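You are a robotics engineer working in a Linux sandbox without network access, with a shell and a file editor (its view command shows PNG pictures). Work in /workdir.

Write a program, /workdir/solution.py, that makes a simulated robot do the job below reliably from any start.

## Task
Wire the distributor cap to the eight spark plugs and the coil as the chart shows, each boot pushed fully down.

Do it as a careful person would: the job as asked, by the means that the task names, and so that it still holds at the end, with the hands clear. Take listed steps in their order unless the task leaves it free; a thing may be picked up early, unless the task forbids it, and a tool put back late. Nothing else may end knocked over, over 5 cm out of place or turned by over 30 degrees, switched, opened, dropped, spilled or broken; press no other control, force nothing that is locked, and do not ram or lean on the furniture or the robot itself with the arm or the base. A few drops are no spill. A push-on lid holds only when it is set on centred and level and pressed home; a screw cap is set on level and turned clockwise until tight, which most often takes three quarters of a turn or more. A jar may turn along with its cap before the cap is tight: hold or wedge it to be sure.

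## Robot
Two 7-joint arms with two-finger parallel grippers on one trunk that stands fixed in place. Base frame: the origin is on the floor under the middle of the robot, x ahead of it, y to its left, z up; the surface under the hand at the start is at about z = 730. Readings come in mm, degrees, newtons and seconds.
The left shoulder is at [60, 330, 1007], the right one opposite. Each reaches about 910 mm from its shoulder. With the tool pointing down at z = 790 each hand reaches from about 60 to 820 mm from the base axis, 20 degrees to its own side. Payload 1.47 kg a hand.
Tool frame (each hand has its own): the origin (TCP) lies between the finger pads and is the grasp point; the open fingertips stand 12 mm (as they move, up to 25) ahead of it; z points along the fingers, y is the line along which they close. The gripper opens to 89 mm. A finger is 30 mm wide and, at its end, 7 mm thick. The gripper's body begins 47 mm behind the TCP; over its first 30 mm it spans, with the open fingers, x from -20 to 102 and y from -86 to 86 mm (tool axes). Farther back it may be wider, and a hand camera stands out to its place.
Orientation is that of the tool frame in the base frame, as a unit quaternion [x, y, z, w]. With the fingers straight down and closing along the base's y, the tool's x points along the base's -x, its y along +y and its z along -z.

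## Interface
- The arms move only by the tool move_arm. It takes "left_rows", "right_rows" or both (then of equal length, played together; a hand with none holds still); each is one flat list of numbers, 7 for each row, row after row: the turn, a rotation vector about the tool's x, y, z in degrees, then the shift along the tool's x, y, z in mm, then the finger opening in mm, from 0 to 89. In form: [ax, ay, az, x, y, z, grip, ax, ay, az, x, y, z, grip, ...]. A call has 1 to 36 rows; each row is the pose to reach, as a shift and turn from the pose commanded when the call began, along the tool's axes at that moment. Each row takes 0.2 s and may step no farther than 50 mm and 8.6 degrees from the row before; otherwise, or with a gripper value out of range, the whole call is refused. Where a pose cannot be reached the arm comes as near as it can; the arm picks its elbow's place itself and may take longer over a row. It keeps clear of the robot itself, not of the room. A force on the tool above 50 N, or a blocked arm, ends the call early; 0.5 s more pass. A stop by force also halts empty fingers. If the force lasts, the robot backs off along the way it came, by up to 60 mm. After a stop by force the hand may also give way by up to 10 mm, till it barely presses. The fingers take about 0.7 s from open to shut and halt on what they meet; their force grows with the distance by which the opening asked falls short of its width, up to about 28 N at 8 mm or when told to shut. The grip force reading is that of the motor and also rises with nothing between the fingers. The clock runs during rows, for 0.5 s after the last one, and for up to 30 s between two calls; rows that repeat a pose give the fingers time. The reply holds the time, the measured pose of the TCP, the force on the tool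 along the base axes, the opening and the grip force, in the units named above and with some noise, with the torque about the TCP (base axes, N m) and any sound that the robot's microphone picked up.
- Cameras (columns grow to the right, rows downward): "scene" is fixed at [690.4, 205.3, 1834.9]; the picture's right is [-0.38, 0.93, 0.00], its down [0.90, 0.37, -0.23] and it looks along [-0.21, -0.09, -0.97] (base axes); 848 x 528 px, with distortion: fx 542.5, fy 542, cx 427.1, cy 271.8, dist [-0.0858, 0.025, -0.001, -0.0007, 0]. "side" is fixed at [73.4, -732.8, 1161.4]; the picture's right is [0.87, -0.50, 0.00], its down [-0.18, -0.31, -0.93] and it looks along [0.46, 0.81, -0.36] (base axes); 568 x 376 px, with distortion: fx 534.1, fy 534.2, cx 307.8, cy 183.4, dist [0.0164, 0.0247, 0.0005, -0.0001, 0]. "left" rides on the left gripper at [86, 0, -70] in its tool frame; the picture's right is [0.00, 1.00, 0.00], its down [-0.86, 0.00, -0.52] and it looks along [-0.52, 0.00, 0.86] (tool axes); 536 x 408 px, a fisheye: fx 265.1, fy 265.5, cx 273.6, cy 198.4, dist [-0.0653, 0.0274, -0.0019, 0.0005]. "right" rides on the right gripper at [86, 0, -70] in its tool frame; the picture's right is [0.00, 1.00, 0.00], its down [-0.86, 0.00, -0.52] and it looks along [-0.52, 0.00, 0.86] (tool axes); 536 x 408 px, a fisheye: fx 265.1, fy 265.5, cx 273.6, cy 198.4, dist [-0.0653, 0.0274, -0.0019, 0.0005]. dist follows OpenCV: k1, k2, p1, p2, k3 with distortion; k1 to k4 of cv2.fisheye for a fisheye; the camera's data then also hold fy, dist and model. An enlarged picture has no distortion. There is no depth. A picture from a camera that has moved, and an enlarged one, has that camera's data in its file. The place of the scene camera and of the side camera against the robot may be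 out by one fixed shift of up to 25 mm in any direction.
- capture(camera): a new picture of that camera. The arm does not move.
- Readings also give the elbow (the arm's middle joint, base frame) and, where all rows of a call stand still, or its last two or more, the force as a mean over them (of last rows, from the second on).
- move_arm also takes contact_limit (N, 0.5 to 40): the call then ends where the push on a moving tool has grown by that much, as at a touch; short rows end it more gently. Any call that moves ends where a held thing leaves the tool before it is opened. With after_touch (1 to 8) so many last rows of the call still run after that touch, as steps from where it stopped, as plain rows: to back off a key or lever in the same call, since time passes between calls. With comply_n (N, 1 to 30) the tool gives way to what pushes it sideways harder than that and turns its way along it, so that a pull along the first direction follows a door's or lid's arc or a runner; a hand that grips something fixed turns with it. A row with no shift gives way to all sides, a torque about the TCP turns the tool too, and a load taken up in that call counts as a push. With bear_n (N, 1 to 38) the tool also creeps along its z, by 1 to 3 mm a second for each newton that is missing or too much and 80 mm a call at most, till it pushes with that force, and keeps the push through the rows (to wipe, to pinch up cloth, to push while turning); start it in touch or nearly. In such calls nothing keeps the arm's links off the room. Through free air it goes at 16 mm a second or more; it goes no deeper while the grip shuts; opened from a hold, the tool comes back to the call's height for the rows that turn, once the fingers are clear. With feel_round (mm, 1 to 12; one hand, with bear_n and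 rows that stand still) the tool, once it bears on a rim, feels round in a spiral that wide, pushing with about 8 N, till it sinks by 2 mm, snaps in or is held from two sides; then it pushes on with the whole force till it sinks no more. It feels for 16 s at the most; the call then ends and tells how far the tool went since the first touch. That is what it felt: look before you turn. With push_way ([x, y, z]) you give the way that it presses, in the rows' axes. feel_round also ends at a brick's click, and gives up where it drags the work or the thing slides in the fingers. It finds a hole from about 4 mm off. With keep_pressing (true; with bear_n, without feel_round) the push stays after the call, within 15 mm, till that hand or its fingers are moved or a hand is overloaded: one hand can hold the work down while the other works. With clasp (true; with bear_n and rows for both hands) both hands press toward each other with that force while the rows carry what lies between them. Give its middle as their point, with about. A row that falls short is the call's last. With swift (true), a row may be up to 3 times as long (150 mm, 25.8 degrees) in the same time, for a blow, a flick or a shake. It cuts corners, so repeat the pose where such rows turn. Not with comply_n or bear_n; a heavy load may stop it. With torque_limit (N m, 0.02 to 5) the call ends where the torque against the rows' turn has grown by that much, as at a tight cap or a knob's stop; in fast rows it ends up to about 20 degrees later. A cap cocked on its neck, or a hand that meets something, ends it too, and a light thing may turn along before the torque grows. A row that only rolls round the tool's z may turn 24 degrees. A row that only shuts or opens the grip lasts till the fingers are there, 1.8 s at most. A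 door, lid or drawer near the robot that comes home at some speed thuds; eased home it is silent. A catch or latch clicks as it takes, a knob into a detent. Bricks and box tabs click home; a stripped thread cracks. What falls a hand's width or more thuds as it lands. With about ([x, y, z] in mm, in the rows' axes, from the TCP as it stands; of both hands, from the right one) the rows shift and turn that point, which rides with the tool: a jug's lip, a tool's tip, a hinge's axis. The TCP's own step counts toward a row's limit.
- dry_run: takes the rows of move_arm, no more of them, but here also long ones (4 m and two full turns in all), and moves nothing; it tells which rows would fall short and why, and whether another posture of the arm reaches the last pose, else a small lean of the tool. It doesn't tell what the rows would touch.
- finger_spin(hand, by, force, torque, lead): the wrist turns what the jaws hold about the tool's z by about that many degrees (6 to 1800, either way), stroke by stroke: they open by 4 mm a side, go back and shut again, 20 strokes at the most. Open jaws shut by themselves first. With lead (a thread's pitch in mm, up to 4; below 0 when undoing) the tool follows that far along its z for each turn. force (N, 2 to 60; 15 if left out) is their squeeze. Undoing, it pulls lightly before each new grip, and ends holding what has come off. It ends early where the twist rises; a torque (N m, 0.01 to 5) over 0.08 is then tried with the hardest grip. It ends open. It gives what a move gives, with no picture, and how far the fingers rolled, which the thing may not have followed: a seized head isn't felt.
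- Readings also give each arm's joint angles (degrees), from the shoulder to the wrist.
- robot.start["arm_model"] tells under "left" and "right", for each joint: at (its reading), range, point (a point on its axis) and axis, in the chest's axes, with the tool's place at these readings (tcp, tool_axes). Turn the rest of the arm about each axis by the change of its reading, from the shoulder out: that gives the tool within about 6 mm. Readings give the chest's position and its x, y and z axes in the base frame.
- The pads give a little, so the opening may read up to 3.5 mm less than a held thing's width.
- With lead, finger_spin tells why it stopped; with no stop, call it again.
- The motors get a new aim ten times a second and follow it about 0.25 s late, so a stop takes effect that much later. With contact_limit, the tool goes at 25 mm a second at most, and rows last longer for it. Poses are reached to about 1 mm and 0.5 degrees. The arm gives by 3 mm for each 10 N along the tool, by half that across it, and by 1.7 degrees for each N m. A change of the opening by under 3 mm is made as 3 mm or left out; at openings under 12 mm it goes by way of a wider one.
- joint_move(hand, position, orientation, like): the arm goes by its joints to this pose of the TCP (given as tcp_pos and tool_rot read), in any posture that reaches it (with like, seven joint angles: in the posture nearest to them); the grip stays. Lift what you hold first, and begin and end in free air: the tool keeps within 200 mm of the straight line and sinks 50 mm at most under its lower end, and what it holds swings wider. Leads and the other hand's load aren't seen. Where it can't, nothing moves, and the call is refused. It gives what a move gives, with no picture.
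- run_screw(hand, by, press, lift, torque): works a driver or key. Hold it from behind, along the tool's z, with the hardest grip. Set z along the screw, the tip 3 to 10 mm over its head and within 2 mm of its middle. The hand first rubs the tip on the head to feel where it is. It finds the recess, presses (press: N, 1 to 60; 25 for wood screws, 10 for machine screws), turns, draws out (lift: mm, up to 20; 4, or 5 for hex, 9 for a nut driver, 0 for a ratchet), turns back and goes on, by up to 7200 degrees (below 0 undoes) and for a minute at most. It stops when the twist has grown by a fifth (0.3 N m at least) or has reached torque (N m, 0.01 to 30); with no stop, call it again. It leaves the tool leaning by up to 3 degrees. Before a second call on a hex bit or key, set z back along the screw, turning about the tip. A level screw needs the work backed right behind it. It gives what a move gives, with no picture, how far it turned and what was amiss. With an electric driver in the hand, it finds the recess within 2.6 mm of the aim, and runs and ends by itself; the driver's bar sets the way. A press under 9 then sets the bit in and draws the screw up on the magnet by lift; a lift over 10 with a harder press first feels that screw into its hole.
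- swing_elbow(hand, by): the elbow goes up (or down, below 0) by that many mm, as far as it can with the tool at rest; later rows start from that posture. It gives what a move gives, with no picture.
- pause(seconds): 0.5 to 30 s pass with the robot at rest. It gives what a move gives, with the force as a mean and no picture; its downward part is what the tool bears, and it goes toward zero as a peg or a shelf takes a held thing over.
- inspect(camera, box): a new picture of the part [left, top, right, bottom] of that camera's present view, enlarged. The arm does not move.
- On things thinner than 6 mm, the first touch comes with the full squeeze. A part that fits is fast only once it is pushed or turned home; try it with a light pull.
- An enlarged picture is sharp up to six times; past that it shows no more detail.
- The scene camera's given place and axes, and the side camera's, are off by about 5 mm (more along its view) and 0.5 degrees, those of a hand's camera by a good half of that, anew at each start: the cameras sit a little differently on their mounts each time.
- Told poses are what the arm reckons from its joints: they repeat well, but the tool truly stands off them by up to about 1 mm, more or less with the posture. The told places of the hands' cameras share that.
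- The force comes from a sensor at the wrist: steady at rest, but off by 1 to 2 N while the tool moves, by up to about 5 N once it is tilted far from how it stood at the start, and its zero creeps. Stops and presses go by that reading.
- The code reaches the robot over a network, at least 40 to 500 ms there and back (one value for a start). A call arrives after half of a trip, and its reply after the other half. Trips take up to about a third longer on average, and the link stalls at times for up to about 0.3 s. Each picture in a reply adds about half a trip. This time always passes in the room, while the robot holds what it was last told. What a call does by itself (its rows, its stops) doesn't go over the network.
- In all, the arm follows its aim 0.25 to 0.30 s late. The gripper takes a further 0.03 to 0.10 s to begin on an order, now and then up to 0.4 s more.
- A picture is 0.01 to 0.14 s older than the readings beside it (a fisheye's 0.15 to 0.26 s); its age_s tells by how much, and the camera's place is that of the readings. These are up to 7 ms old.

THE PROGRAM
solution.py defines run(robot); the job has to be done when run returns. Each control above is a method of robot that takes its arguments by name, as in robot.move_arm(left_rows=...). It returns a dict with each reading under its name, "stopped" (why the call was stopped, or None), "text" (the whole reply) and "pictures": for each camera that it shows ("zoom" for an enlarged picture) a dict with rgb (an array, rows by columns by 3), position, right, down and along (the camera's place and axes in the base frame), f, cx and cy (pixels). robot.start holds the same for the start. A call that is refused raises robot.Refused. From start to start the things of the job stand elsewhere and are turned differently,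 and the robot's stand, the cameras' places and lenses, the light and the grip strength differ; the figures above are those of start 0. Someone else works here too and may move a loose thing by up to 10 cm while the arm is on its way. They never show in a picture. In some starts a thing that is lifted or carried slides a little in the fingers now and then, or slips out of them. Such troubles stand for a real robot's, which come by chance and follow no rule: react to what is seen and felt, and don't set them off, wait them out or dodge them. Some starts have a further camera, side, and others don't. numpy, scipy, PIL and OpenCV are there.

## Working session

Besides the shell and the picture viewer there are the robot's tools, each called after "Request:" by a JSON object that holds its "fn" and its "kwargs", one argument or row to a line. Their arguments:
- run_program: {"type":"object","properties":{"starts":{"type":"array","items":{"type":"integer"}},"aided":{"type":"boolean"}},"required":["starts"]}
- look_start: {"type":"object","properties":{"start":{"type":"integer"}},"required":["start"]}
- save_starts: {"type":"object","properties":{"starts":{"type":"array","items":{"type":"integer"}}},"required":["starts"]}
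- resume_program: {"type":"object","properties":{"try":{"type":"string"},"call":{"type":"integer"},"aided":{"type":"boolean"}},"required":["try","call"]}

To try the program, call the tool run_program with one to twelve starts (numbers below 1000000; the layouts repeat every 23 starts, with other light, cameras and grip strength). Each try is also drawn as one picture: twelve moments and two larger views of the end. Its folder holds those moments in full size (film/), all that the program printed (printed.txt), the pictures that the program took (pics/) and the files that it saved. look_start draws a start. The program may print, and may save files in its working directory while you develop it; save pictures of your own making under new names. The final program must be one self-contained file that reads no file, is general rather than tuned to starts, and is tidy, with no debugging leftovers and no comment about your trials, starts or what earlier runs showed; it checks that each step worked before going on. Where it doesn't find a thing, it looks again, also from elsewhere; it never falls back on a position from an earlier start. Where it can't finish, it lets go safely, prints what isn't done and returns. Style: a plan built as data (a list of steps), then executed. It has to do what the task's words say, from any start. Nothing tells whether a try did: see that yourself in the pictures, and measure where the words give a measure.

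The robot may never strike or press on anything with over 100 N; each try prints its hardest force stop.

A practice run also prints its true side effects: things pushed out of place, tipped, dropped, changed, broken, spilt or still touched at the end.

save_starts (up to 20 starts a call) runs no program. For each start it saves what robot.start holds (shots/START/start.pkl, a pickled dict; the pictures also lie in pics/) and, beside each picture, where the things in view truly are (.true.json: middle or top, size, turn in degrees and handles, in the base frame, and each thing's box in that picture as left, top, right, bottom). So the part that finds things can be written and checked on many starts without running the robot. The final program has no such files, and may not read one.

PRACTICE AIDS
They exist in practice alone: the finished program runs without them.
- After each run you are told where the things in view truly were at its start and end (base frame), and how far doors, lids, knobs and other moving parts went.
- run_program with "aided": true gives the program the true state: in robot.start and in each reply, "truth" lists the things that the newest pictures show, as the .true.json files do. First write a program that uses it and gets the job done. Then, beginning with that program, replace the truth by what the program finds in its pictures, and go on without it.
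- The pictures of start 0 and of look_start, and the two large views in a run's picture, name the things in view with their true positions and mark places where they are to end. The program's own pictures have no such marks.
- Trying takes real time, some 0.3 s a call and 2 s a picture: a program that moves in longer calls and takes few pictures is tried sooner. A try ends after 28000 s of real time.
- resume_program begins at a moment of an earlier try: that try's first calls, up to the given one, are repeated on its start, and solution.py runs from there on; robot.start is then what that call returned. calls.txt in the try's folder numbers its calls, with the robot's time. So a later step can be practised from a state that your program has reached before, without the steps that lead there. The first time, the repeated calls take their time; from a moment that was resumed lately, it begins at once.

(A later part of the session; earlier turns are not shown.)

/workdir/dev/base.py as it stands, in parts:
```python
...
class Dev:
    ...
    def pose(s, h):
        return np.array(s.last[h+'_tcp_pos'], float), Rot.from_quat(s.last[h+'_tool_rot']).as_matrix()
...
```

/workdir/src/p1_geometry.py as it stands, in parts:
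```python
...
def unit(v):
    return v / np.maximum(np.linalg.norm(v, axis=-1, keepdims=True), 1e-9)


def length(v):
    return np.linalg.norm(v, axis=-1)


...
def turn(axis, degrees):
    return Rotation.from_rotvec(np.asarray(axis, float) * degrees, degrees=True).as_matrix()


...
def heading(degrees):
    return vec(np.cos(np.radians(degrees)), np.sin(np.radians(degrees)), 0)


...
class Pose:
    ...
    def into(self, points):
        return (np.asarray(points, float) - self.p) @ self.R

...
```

View /workdir/v/a.png

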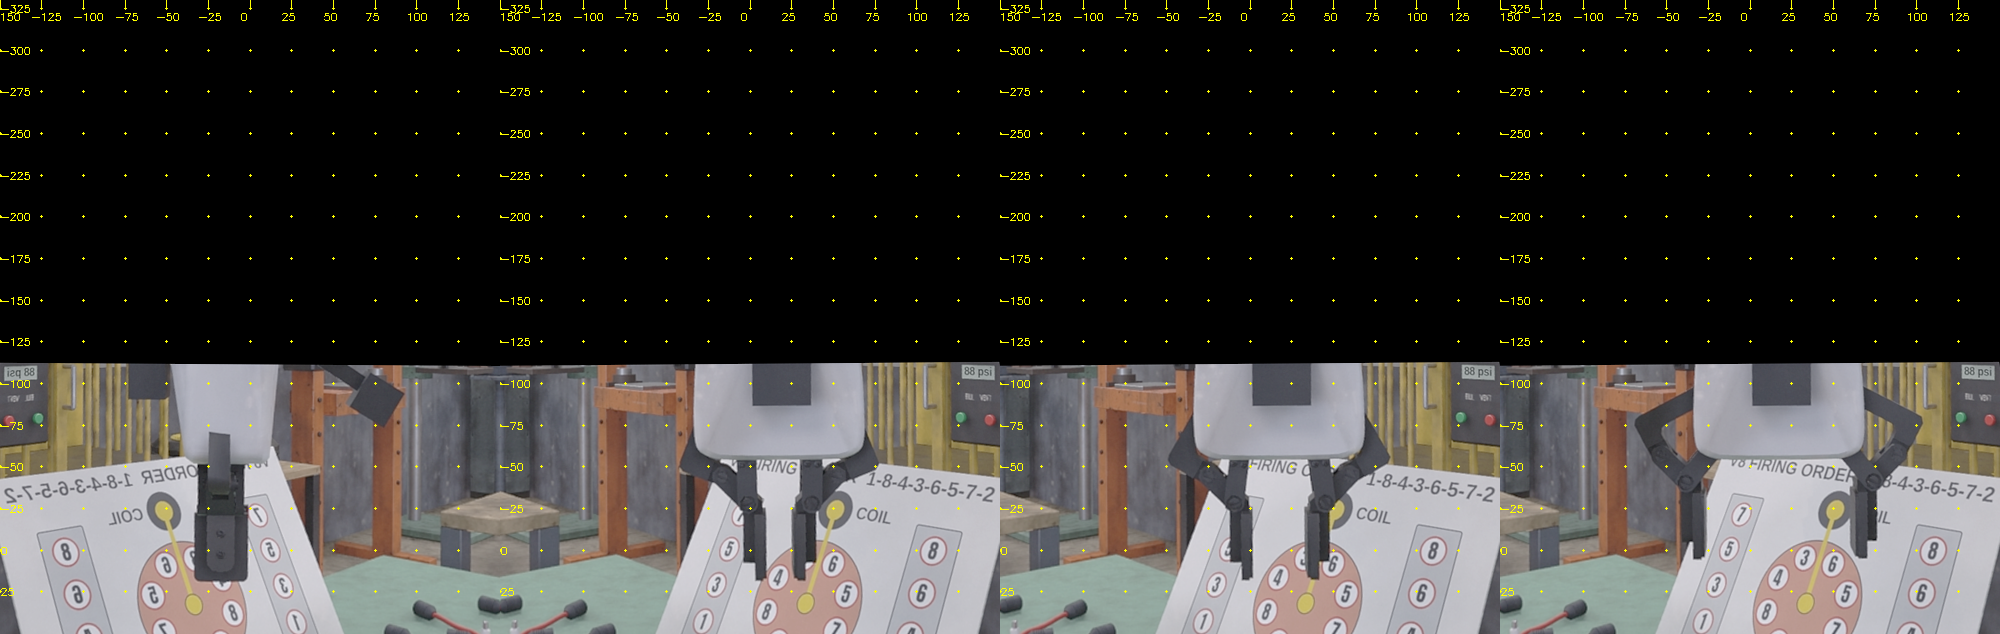

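```bash
cd /workdir
cat > src/p2_camera.py <<'E'

# ---------------------------------------------------------------- pictures

TABLE_TINT = vec(0.80, 1.0, 0.90)


class View:
    """One picture with its camera; the camera's axes are right, down and along."""

    def __init__(self, picture):
        self.rgb = np.asarray(picture["rgb"], np.float32)
        axes = np.array([picture["right"], picture["down"], picture["along"]], float).T
        self.pose = Pose(vec(*picture["position"]), Rotation.from_matrix(axes).as_matrix())
        self.focal = vec(picture["f"], picture.get("fy", picture["f"]))
        self.centre = vec(picture["cx"], picture["cy"])
        self.fisheye = picture["dist"] if picture.get("model") == "fisheye" else None
        self.size = vec(*self.rgb.shape[1::-1])

    def pixels(self, points, pose=None):
        local = (pose or self.pose).into(points)
        if self.fisheye is None:
            return local[..., :2] / np.maximum(local[..., 2:], 1e-3) * self.focal + self.centre
        t = np.arctan2(length(local[..., :2]), local[..., 2])[..., None]
        bent = t * (1 + sum(k * t ** (2 * i + 2) for i, k in enumerate(self.fisheye)))
        return unit(local[..., :2]) * bent * self.focal + self.centre

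    def rays(self, pixels):
        flat = (np.asarray(pixels, float) - self.centre) / self.focal
        return unit(np.concatenate([flat, np.ones_like(flat[..., :1])], -1) @ self.pose.R.T)

    def scale(self, point):
        """Pixels for each mm at that point."""
        return self.focal[0] / max(self.pose.into(point)[2], 1.0)

    def shows(self, points):
        at = self.pixels(points)
        return np.all((at >= 0) & (at <= self.size - 1), axis=-1)

    def at(self, layer, points, outside=0.0):
        return sample(layer, self.pixels(points), outside)

    def logs(self, blur=1.0):
        """The logarithms of red, green and blue."""
        return np.log(cv2.GaussianBlur(self.rgb, (0, 0), blur) + 6).transpose(2, 0, 1)


def sample(layer, pixels, outside=0.0):
    flat = np.clip(pixels.reshape(-1, 2), -9, 9999).astype(np.float32)
    padded = np.resize(flat, (-(-len(flat) // 1024), 1024, 2))
    values = cv2.remap(layer, padded, None, cv2.INTER_LINEAR, borderValue=[outside] * 4)
    return values.reshape(-1, *layer.shape[2:])[:len(flat)].reshape(pixels.shape[:-1] + layer.shape[2:])


def above(values, limit, softness):
    return (0.5 + 0.5 * np.tanh((values - limit) / softness)).astype(np.float32)


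def grid(*axes):
    return np.stack(np.meshgrid(*axes, indexing="ij"), -1)


def table_gains(view):
    """Gains that bring the green table to a standard colour, or None if it is not in the picture."""
    r, g, b = view.logs()
    green = (g - r > 0.1) & (g - b > -0.03) & (g - r < 0.45)
    if green.mean() < 0.03:
        return None
    return (130 * TABLE_TINT / np.median(view.rgb[green], axis=0)).astype(np.float32)


def brass_spots(view, scale):
    """Pixel middles of the brass terminals."""
    r, g, b = cv2.GaussianBlur(view.rgb, (0, 0), 1).transpose(2, 0, 1) + 3
    mask = (((g - b) / (r + g + b) > 0.07) & (g > 0.64 * r) & (r > 0.98 * g)).astype(np.uint8)
    mask = cv2.morphologyEx(mask, cv2.MORPH_OPEN, np.ones((3, 3)))
    mask = cv2.morphologyEx(mask, cv2.MORPH_CLOSE, np.ones((5, 5)))
    outlines = cv2.findContours(mask, cv2.RETR_EXTERNAL, cv2.CHAIN_APPROX_NONE)[0]
    blobs = [cv2.moments(cv2.convexHull(outline)) for outline in outlines]
    spots = [(m["m10"] / m["m00"], m["m01"] / m["m00"]) for m in blobs if 15 < m["m00"] / scale ** 2 < 90]
    return np.array(spots).reshape(-1, 2)
E
cat > dev/lib.py <<'E'
import pickle,glob,sys,time,os
for f in sorted(glob.glob('/workdir/src/p*.py')): exec(compile(open(f).read(),f,'exec'))
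np.set_printoptions(precision=2, suppress=True, linewidth=170)
def LP(run,n): return pickle.load(open(f'/workdir/runs/{run}/{n}.pkl','rb'))
def bgr(v): return np.clip(v.rgb[:,:,::-1],0,255).astype(np.uint8).copy()
def mont(ims,cols,w=536,h=408,name='a'):
    out=[]
    for i in ims:
        if i.ndim==2: i=cv2.cvtColor(np.clip(i*255,0,255).astype(np.uint8),cv2.COLOR_GRAY2BGR)
        k=min(w/i.shape[1],h/i.shape[0]); i=cv2.resize(i,None,fx=k,fy=k,interpolation=cv2.INTER_AREA if k<1 else cv2.INTER_CUBIC)
        o=np.zeros((h,w,3),np.uint8); o[:i.shape[0],:i.shape[1]]=i[:h,:w]; out.append(o)
    while len(out)%cols: out.append(out[0]*0)
    cv2.imwrite(f'/workdir/v/{name}.png',np.vstack([np.hstack(out[i:i+cols]) for i in range(0,len(out),cols)]))
E
cat > dev/t7.py <<'E'
exec(open('/workdir/dev/lib.py').read())
def model(r,cx,cz): 
    a=22.5+45*np.arange(8); return np.array([r*heading(x) for x in a]+[[0,0,0],[cx,0,cz]])
def fixed(v,x): return Pose(v.pose.out(x[:3]),v.pose.R@turn(x[3:6],1))
res={}
for run in ['008_start2','008_start5','008_start19']:
  cap=[l for l in open(f'runs/{run}/printed.txt') if l.startswith('cap')][0]; C=np.array(cap.split('[')[1].split(']')[0].split(),float)
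  for h in ['left','right']:
    vs=[View(LP(run,f'{h}_c{k}')) for k in range(6)]; g=table_gains(View(LP(run,h+'_svz')))
    for v in vs: v.rgb*=g
    sp=[brass_spots(v,v.scale(C)) for v in vs]
    best=[]
    for yaw in range(-20,21,2):
        P=Pose(C,turn(UP,yaw)).out(model(48.5,105,0)); best.append((sum(np.minimum(length(v.pixels(P)[:,None]-s).min(1)/v.scale(C),10).sum() for v,s in zip(vs,sp)),yaw))
    x=np.r_[np.zeros(6),C,min(best)[1],48.5,105,0]
    for gate in (12,6,3):
        obs=[]
        for v,s in zip(vs,sp):
            d=length(v.pixels(Pose(x[6:9],turn(UP,x[9])).out(model(*x[10:])),fixed(v,x))[:,None]-s)/v.scale(C); ok=d.min(1)<gate; obs.append((v,ok,s[d.argmin(1)][ok]))
        f=lambda x: np.concatenate([((v.pixels(Pose(x[6:9],turn(UP,x[9])).out(model(*x[10:]))[ok],fixed(v,x))-s)/v.scale(C)).ravel()/0.3 for v,ok,s in obs]+[x[:3]/3,x[3:6]/0.3])
        S=least_squares(f,x,loss='soft_l1'); x=S.x
    print(run,h,g,x,[int(o[1].sum()) for o in obs],'rms %.2f'%(np.std(S.fun)*.3)); res[run,h]=x
print(np.sqrt(np.diag(np.linalg.inv(S.jac.T@S.jac))))
pickle.dump(res,open('dev/cal008.pkl','wb'))
E
python3 dev/t7.py
```

```text
008_start2 left [1.07 1.11 1.14] [  0.29  -1.65   0.9   -0.02  -0.12  -0.25 466.21  15.73 825.74   6.5   49.2  110.41  -0.59] [10, 10, 10, 10, 10, 9] rms 0.22
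008_start2 right [0.93 0.97 0.98] [  0.91   2.3   -0.73  -0.33  -0.28   0.24 464.67  15.77 826.5    6.41  48.74 109.3   -0.66] [10, 10, 10, 10, 10, 9] rms 0.40
008_start5 left [0.93 0.94 0.96] [  0.82  -0.7    4.01  -0.03   0.21   0.09 483.42 166.44 827.2    3.08  49.1  110.15  -0.8 ] [10, 10, 10, 10, 10, 9] rms 0.21
008_start5 right [1.08 1.08 1.04] [  2.85  -1.76   0.49  -0.13  -0.23   0.02 483.07 165.9  826.34   3.08  48.73 109.23  -1.2 ] [10, 10, 10, 10, 10, 10] rms 0.16
008_start19 left [1.05 1.09 1.04] [ -3.73   1.18   0.3    0.13   0.12  -0.21 527.09  42.73 826.43  14.75  49.12 110.14  -0.84] [10, 10, 10, 10, 9, 9] rms 0.23
008_start19 right [1.3  1.25 1.18] [  2.04   3.07   1.25  -0.16   0.03  -0.13 528.12  42.95 826.55  14.79  49.14 110.18  -1.03] [10, 10, 10, 10, 10, 9] rms 0.19
[0.23 0.28 1.02 0.06 0.05 0.17 0.08 0.07 0.11 0.17 0.22 0.52 0.3 ]
```

```bash
cd /workdir; cat > dev/t8.py <<'E'
exec(open('/workdir/dev/lib.py').read())
M=np.array([49*heading(x) for x in 22.5+45*np.arange(8)]+[[0,0,0],[110,0,-.8]])
def fixed(v,x): return Pose(v.pose.out(x[:3]),v.pose.R@turn(x[3:6],1))
res=pickle.load(open('dev/cal008.pkl','rb')); ims=[]; out={}
for (run,h),x in res.items():
    vs=[View(LP(run,f'{h}_c{k}')) for k in range(6)]; g=table_gains(View(LP(run,h+'_svz')))
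    for v in vs: v.rgb*=g
    C=x[6:9]; sp=[brass_spots(v,v.scale(C)) for v in vs]; x=np.r_[x[:10],0]
    obs=[]
    for v,s in zip(vs,sp):
        d=length(v.pixels(Pose(x[6:9],turn(UP,x[9])).out(M),fixed(v,x))[:,None]-s)/v.scale(C); ok=d.min(1)<3; obs.append((v,ok,s[d.argmin(1)][ok]))
    for sf in (0.01,1e-5):
        f=lambda x: np.concatenate([(((v.pixels(Pose(x[6:9],turn(UP,x[9])).out(M)[ok],fixed(v,x))-v.centre)*(1+x[10]/100)+v.centre-s)/v.scale(C)).ravel()/0.3 for v,ok,s in obs]+[x[:3]/3,x[3:6]/0.3,x[10:]/100/sf])
        S=least_squares(f,x,loss='soft_l1'); x=S.x
        print(run,h,x,'rms %.2f'%(np.std(S.fun)*.3))
    k=0; o=[]
    for v,ok,s in obs: n=ok.sum()*2; o.append(S.fun[k:k+n].reshape(-1,2).mean(0)*.3); k+=n
    print('    per view',np.array(o).ravel())
    out[run,h]=(x[:10],g)
    if run=='008_start5':
      E=Pose(vec(*x[6:8],x[8]-826.5),turn(UP,x[9]))
      for k in range(6):
        v=View(LP(run,f'{h}_c{k}')); v.pose=fixed(v,x); im=cv2.resize(bgr(v),None,fx=2,fy=2,interpolation=cv2.INTER_CUBIC)
        for X in (-50,-5,40,85):
          for Y in (-115,115):
            for z in (776,795,825):
              u=v.pixels(E.out([X,Y,z]))*2+.5; cv2.circle(im,tuple(int(a) for a in u),2,(0,0,255),-1)
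        if k in (0,2,3): ims.append(im)
mont(ims,3,660,660); pickle.dump(out,open('dev/cal008b.pkl','wb'))
E
python3 dev/t8.py
```

```text
008_start2 left [  0.31  -1.61   1.08  -0.02  -0.12  -0.24 466.28  15.73 825.75   6.49   0.35] rms 0.22
008_start2 left [  0.29  -1.63   1.82  -0.02  -0.12  -0.24 466.27  15.73 825.76   6.49   0.  ] rms 0.23
    per view [-0.04  0.11  0.03 -0.07  0.13 -0.05 -0.1   0.07  0.11  0.04 -0.16 -0.01]
008_start2 right [  0.91   2.31  -1.54  -0.33  -0.28   0.24 464.58  15.77 826.52   6.41  -0.23] rms 0.40
008_start2 right [  0.9    2.32  -2.05  -0.33  -0.27   0.24 464.59  15.77 826.53   6.41  -0.  ] rms 0.40
    per view [-0.14 -0.13  0.08  0.03  0.21  0.7  -0.03 -0.22  0.03  0.49 -0.07 -0.77]
008_start5 left [  0.82  -0.7    4.18  -0.03   0.21   0.09 483.44 166.44 827.19   3.08   0.1 ] rms 0.21
008_start5 left [  0.81  -0.71   4.39  -0.04   0.21   0.09 483.43 166.44 827.19   3.07   0.  ] rms 0.21
    per view [ 0.19  0.01 -0.11 -0.    0.08  0.12 -0.17 -0.13 -0.2   0.19  0.28 -0.18]
008_start5 right [  2.75  -1.75  -0.56  -0.12  -0.2    0.   483.   165.86 826.35   3.1   -0.19] rms 0.18
008_start5 right [  2.75  -1.73  -0.97  -0.12  -0.2    0.   483.   165.86 826.34   3.1   -0.  ] rms 0.18
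    per view [-0.13 -0.03  0.1  -0.01  0.08  0.12 -0.04 -0.08  0.14  0.18 -0.18 -0.16]
008_start19 left [ -3.71   1.19   0.27   0.13   0.12  -0.21 527.11  42.72 826.42  14.75   0.22] rms 0.23
008_start19 left [ -3.72   1.16   0.72   0.13   0.12  -0.21 527.1   42.72 826.42  14.75   0.  ] rms 0.23
    per view [ 0.19  0.05 -0.14  0.01  0.29  0.02 -0.45 -0.1  -0.06  0.05  0.09 -0.08]
008_start19 right [  2.01   3.06   1.16  -0.16   0.04  -0.12 528.14  42.94 826.52  14.78   0.28] rms 0.19
008_start19 right [  1.99   3.03   1.77  -0.17   0.04  -0.12 528.14  42.94 826.52  14.77   0.  ] rms 0.19
    per view [ 0.1   0.18 -0.01 -0.04 -0.07 -0.15  0.04 -0.18 -0.22  0.04  0.06  0.14]
```

View /workdir/v/a.png

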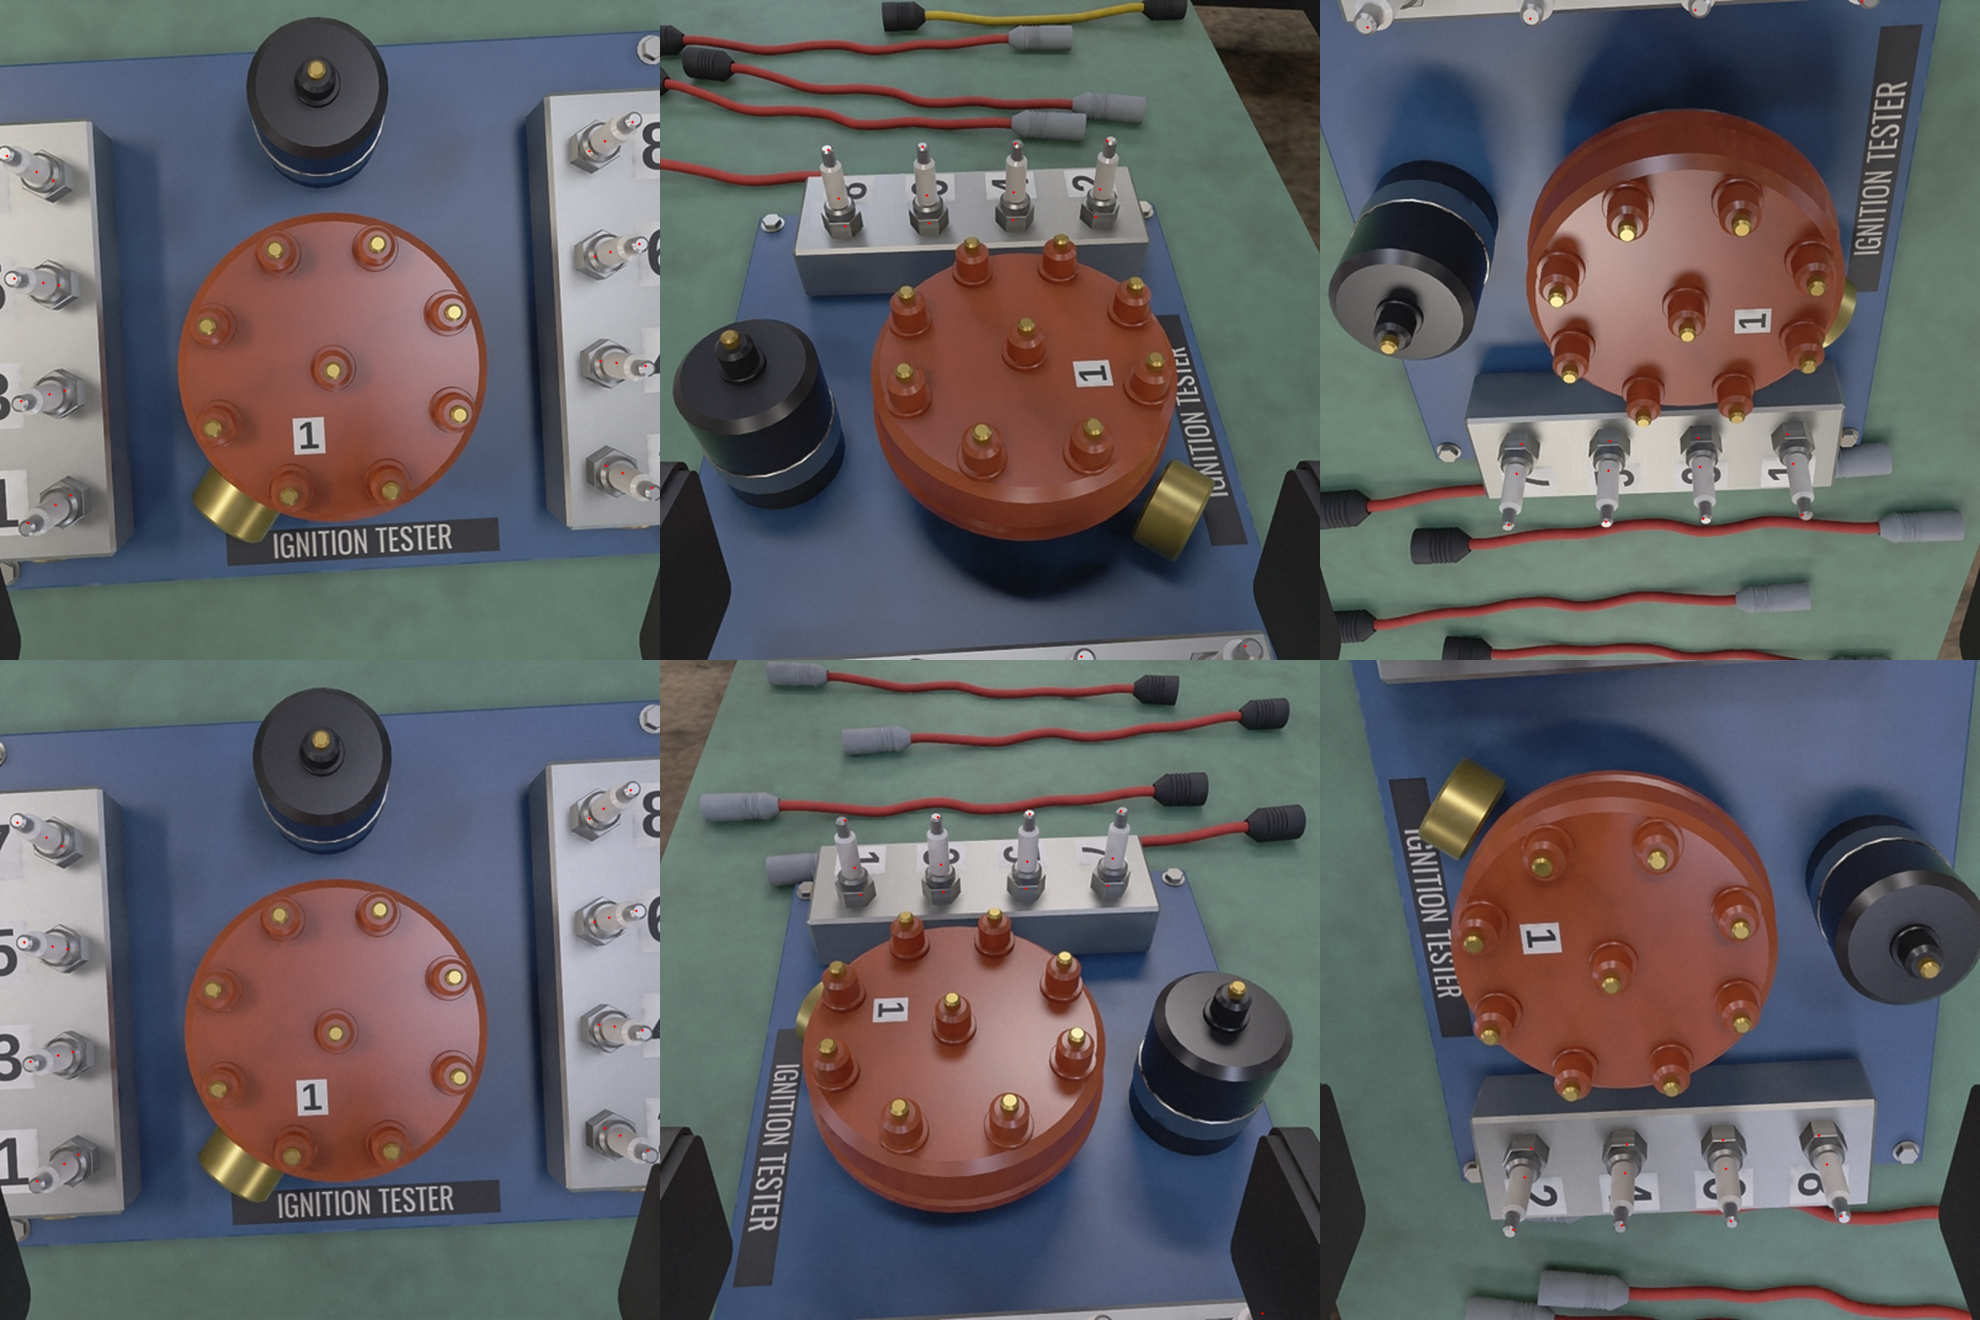

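```bash
cd /workdir
cat > dev/t9.py <<'E'
exec(open('/workdir/dev/lib.py').read())
cal=pickle.load(open('dev/cal008b.pkl','rb'))
ims=[]
for run,h,n in [('008_start2','left','near2'),('008_start5','right','c2'),('008_start19','right','near2'),('008_start19','left','near2')]:
    v=View(LP(run,f'{h}_{n}')); v.rgb*=cal[run,h][1]; r,g,b=v.logs()
    f=lambda x,lo,hi: cv2.applyColorMap(np.clip((x-lo)/(hi-lo)*255,0,255).astype(np.uint8),cv2.COLORMAP_TURBO)
    ims+=[bgr(v),f(r+b-2*g,-.5,.5),f(b-r,-.5,.5),f(g-np.log(136),-1.5,.5)]
mont(ims,4,480,480)
E
python3 dev/t9.py
```

```text
(no output)
```

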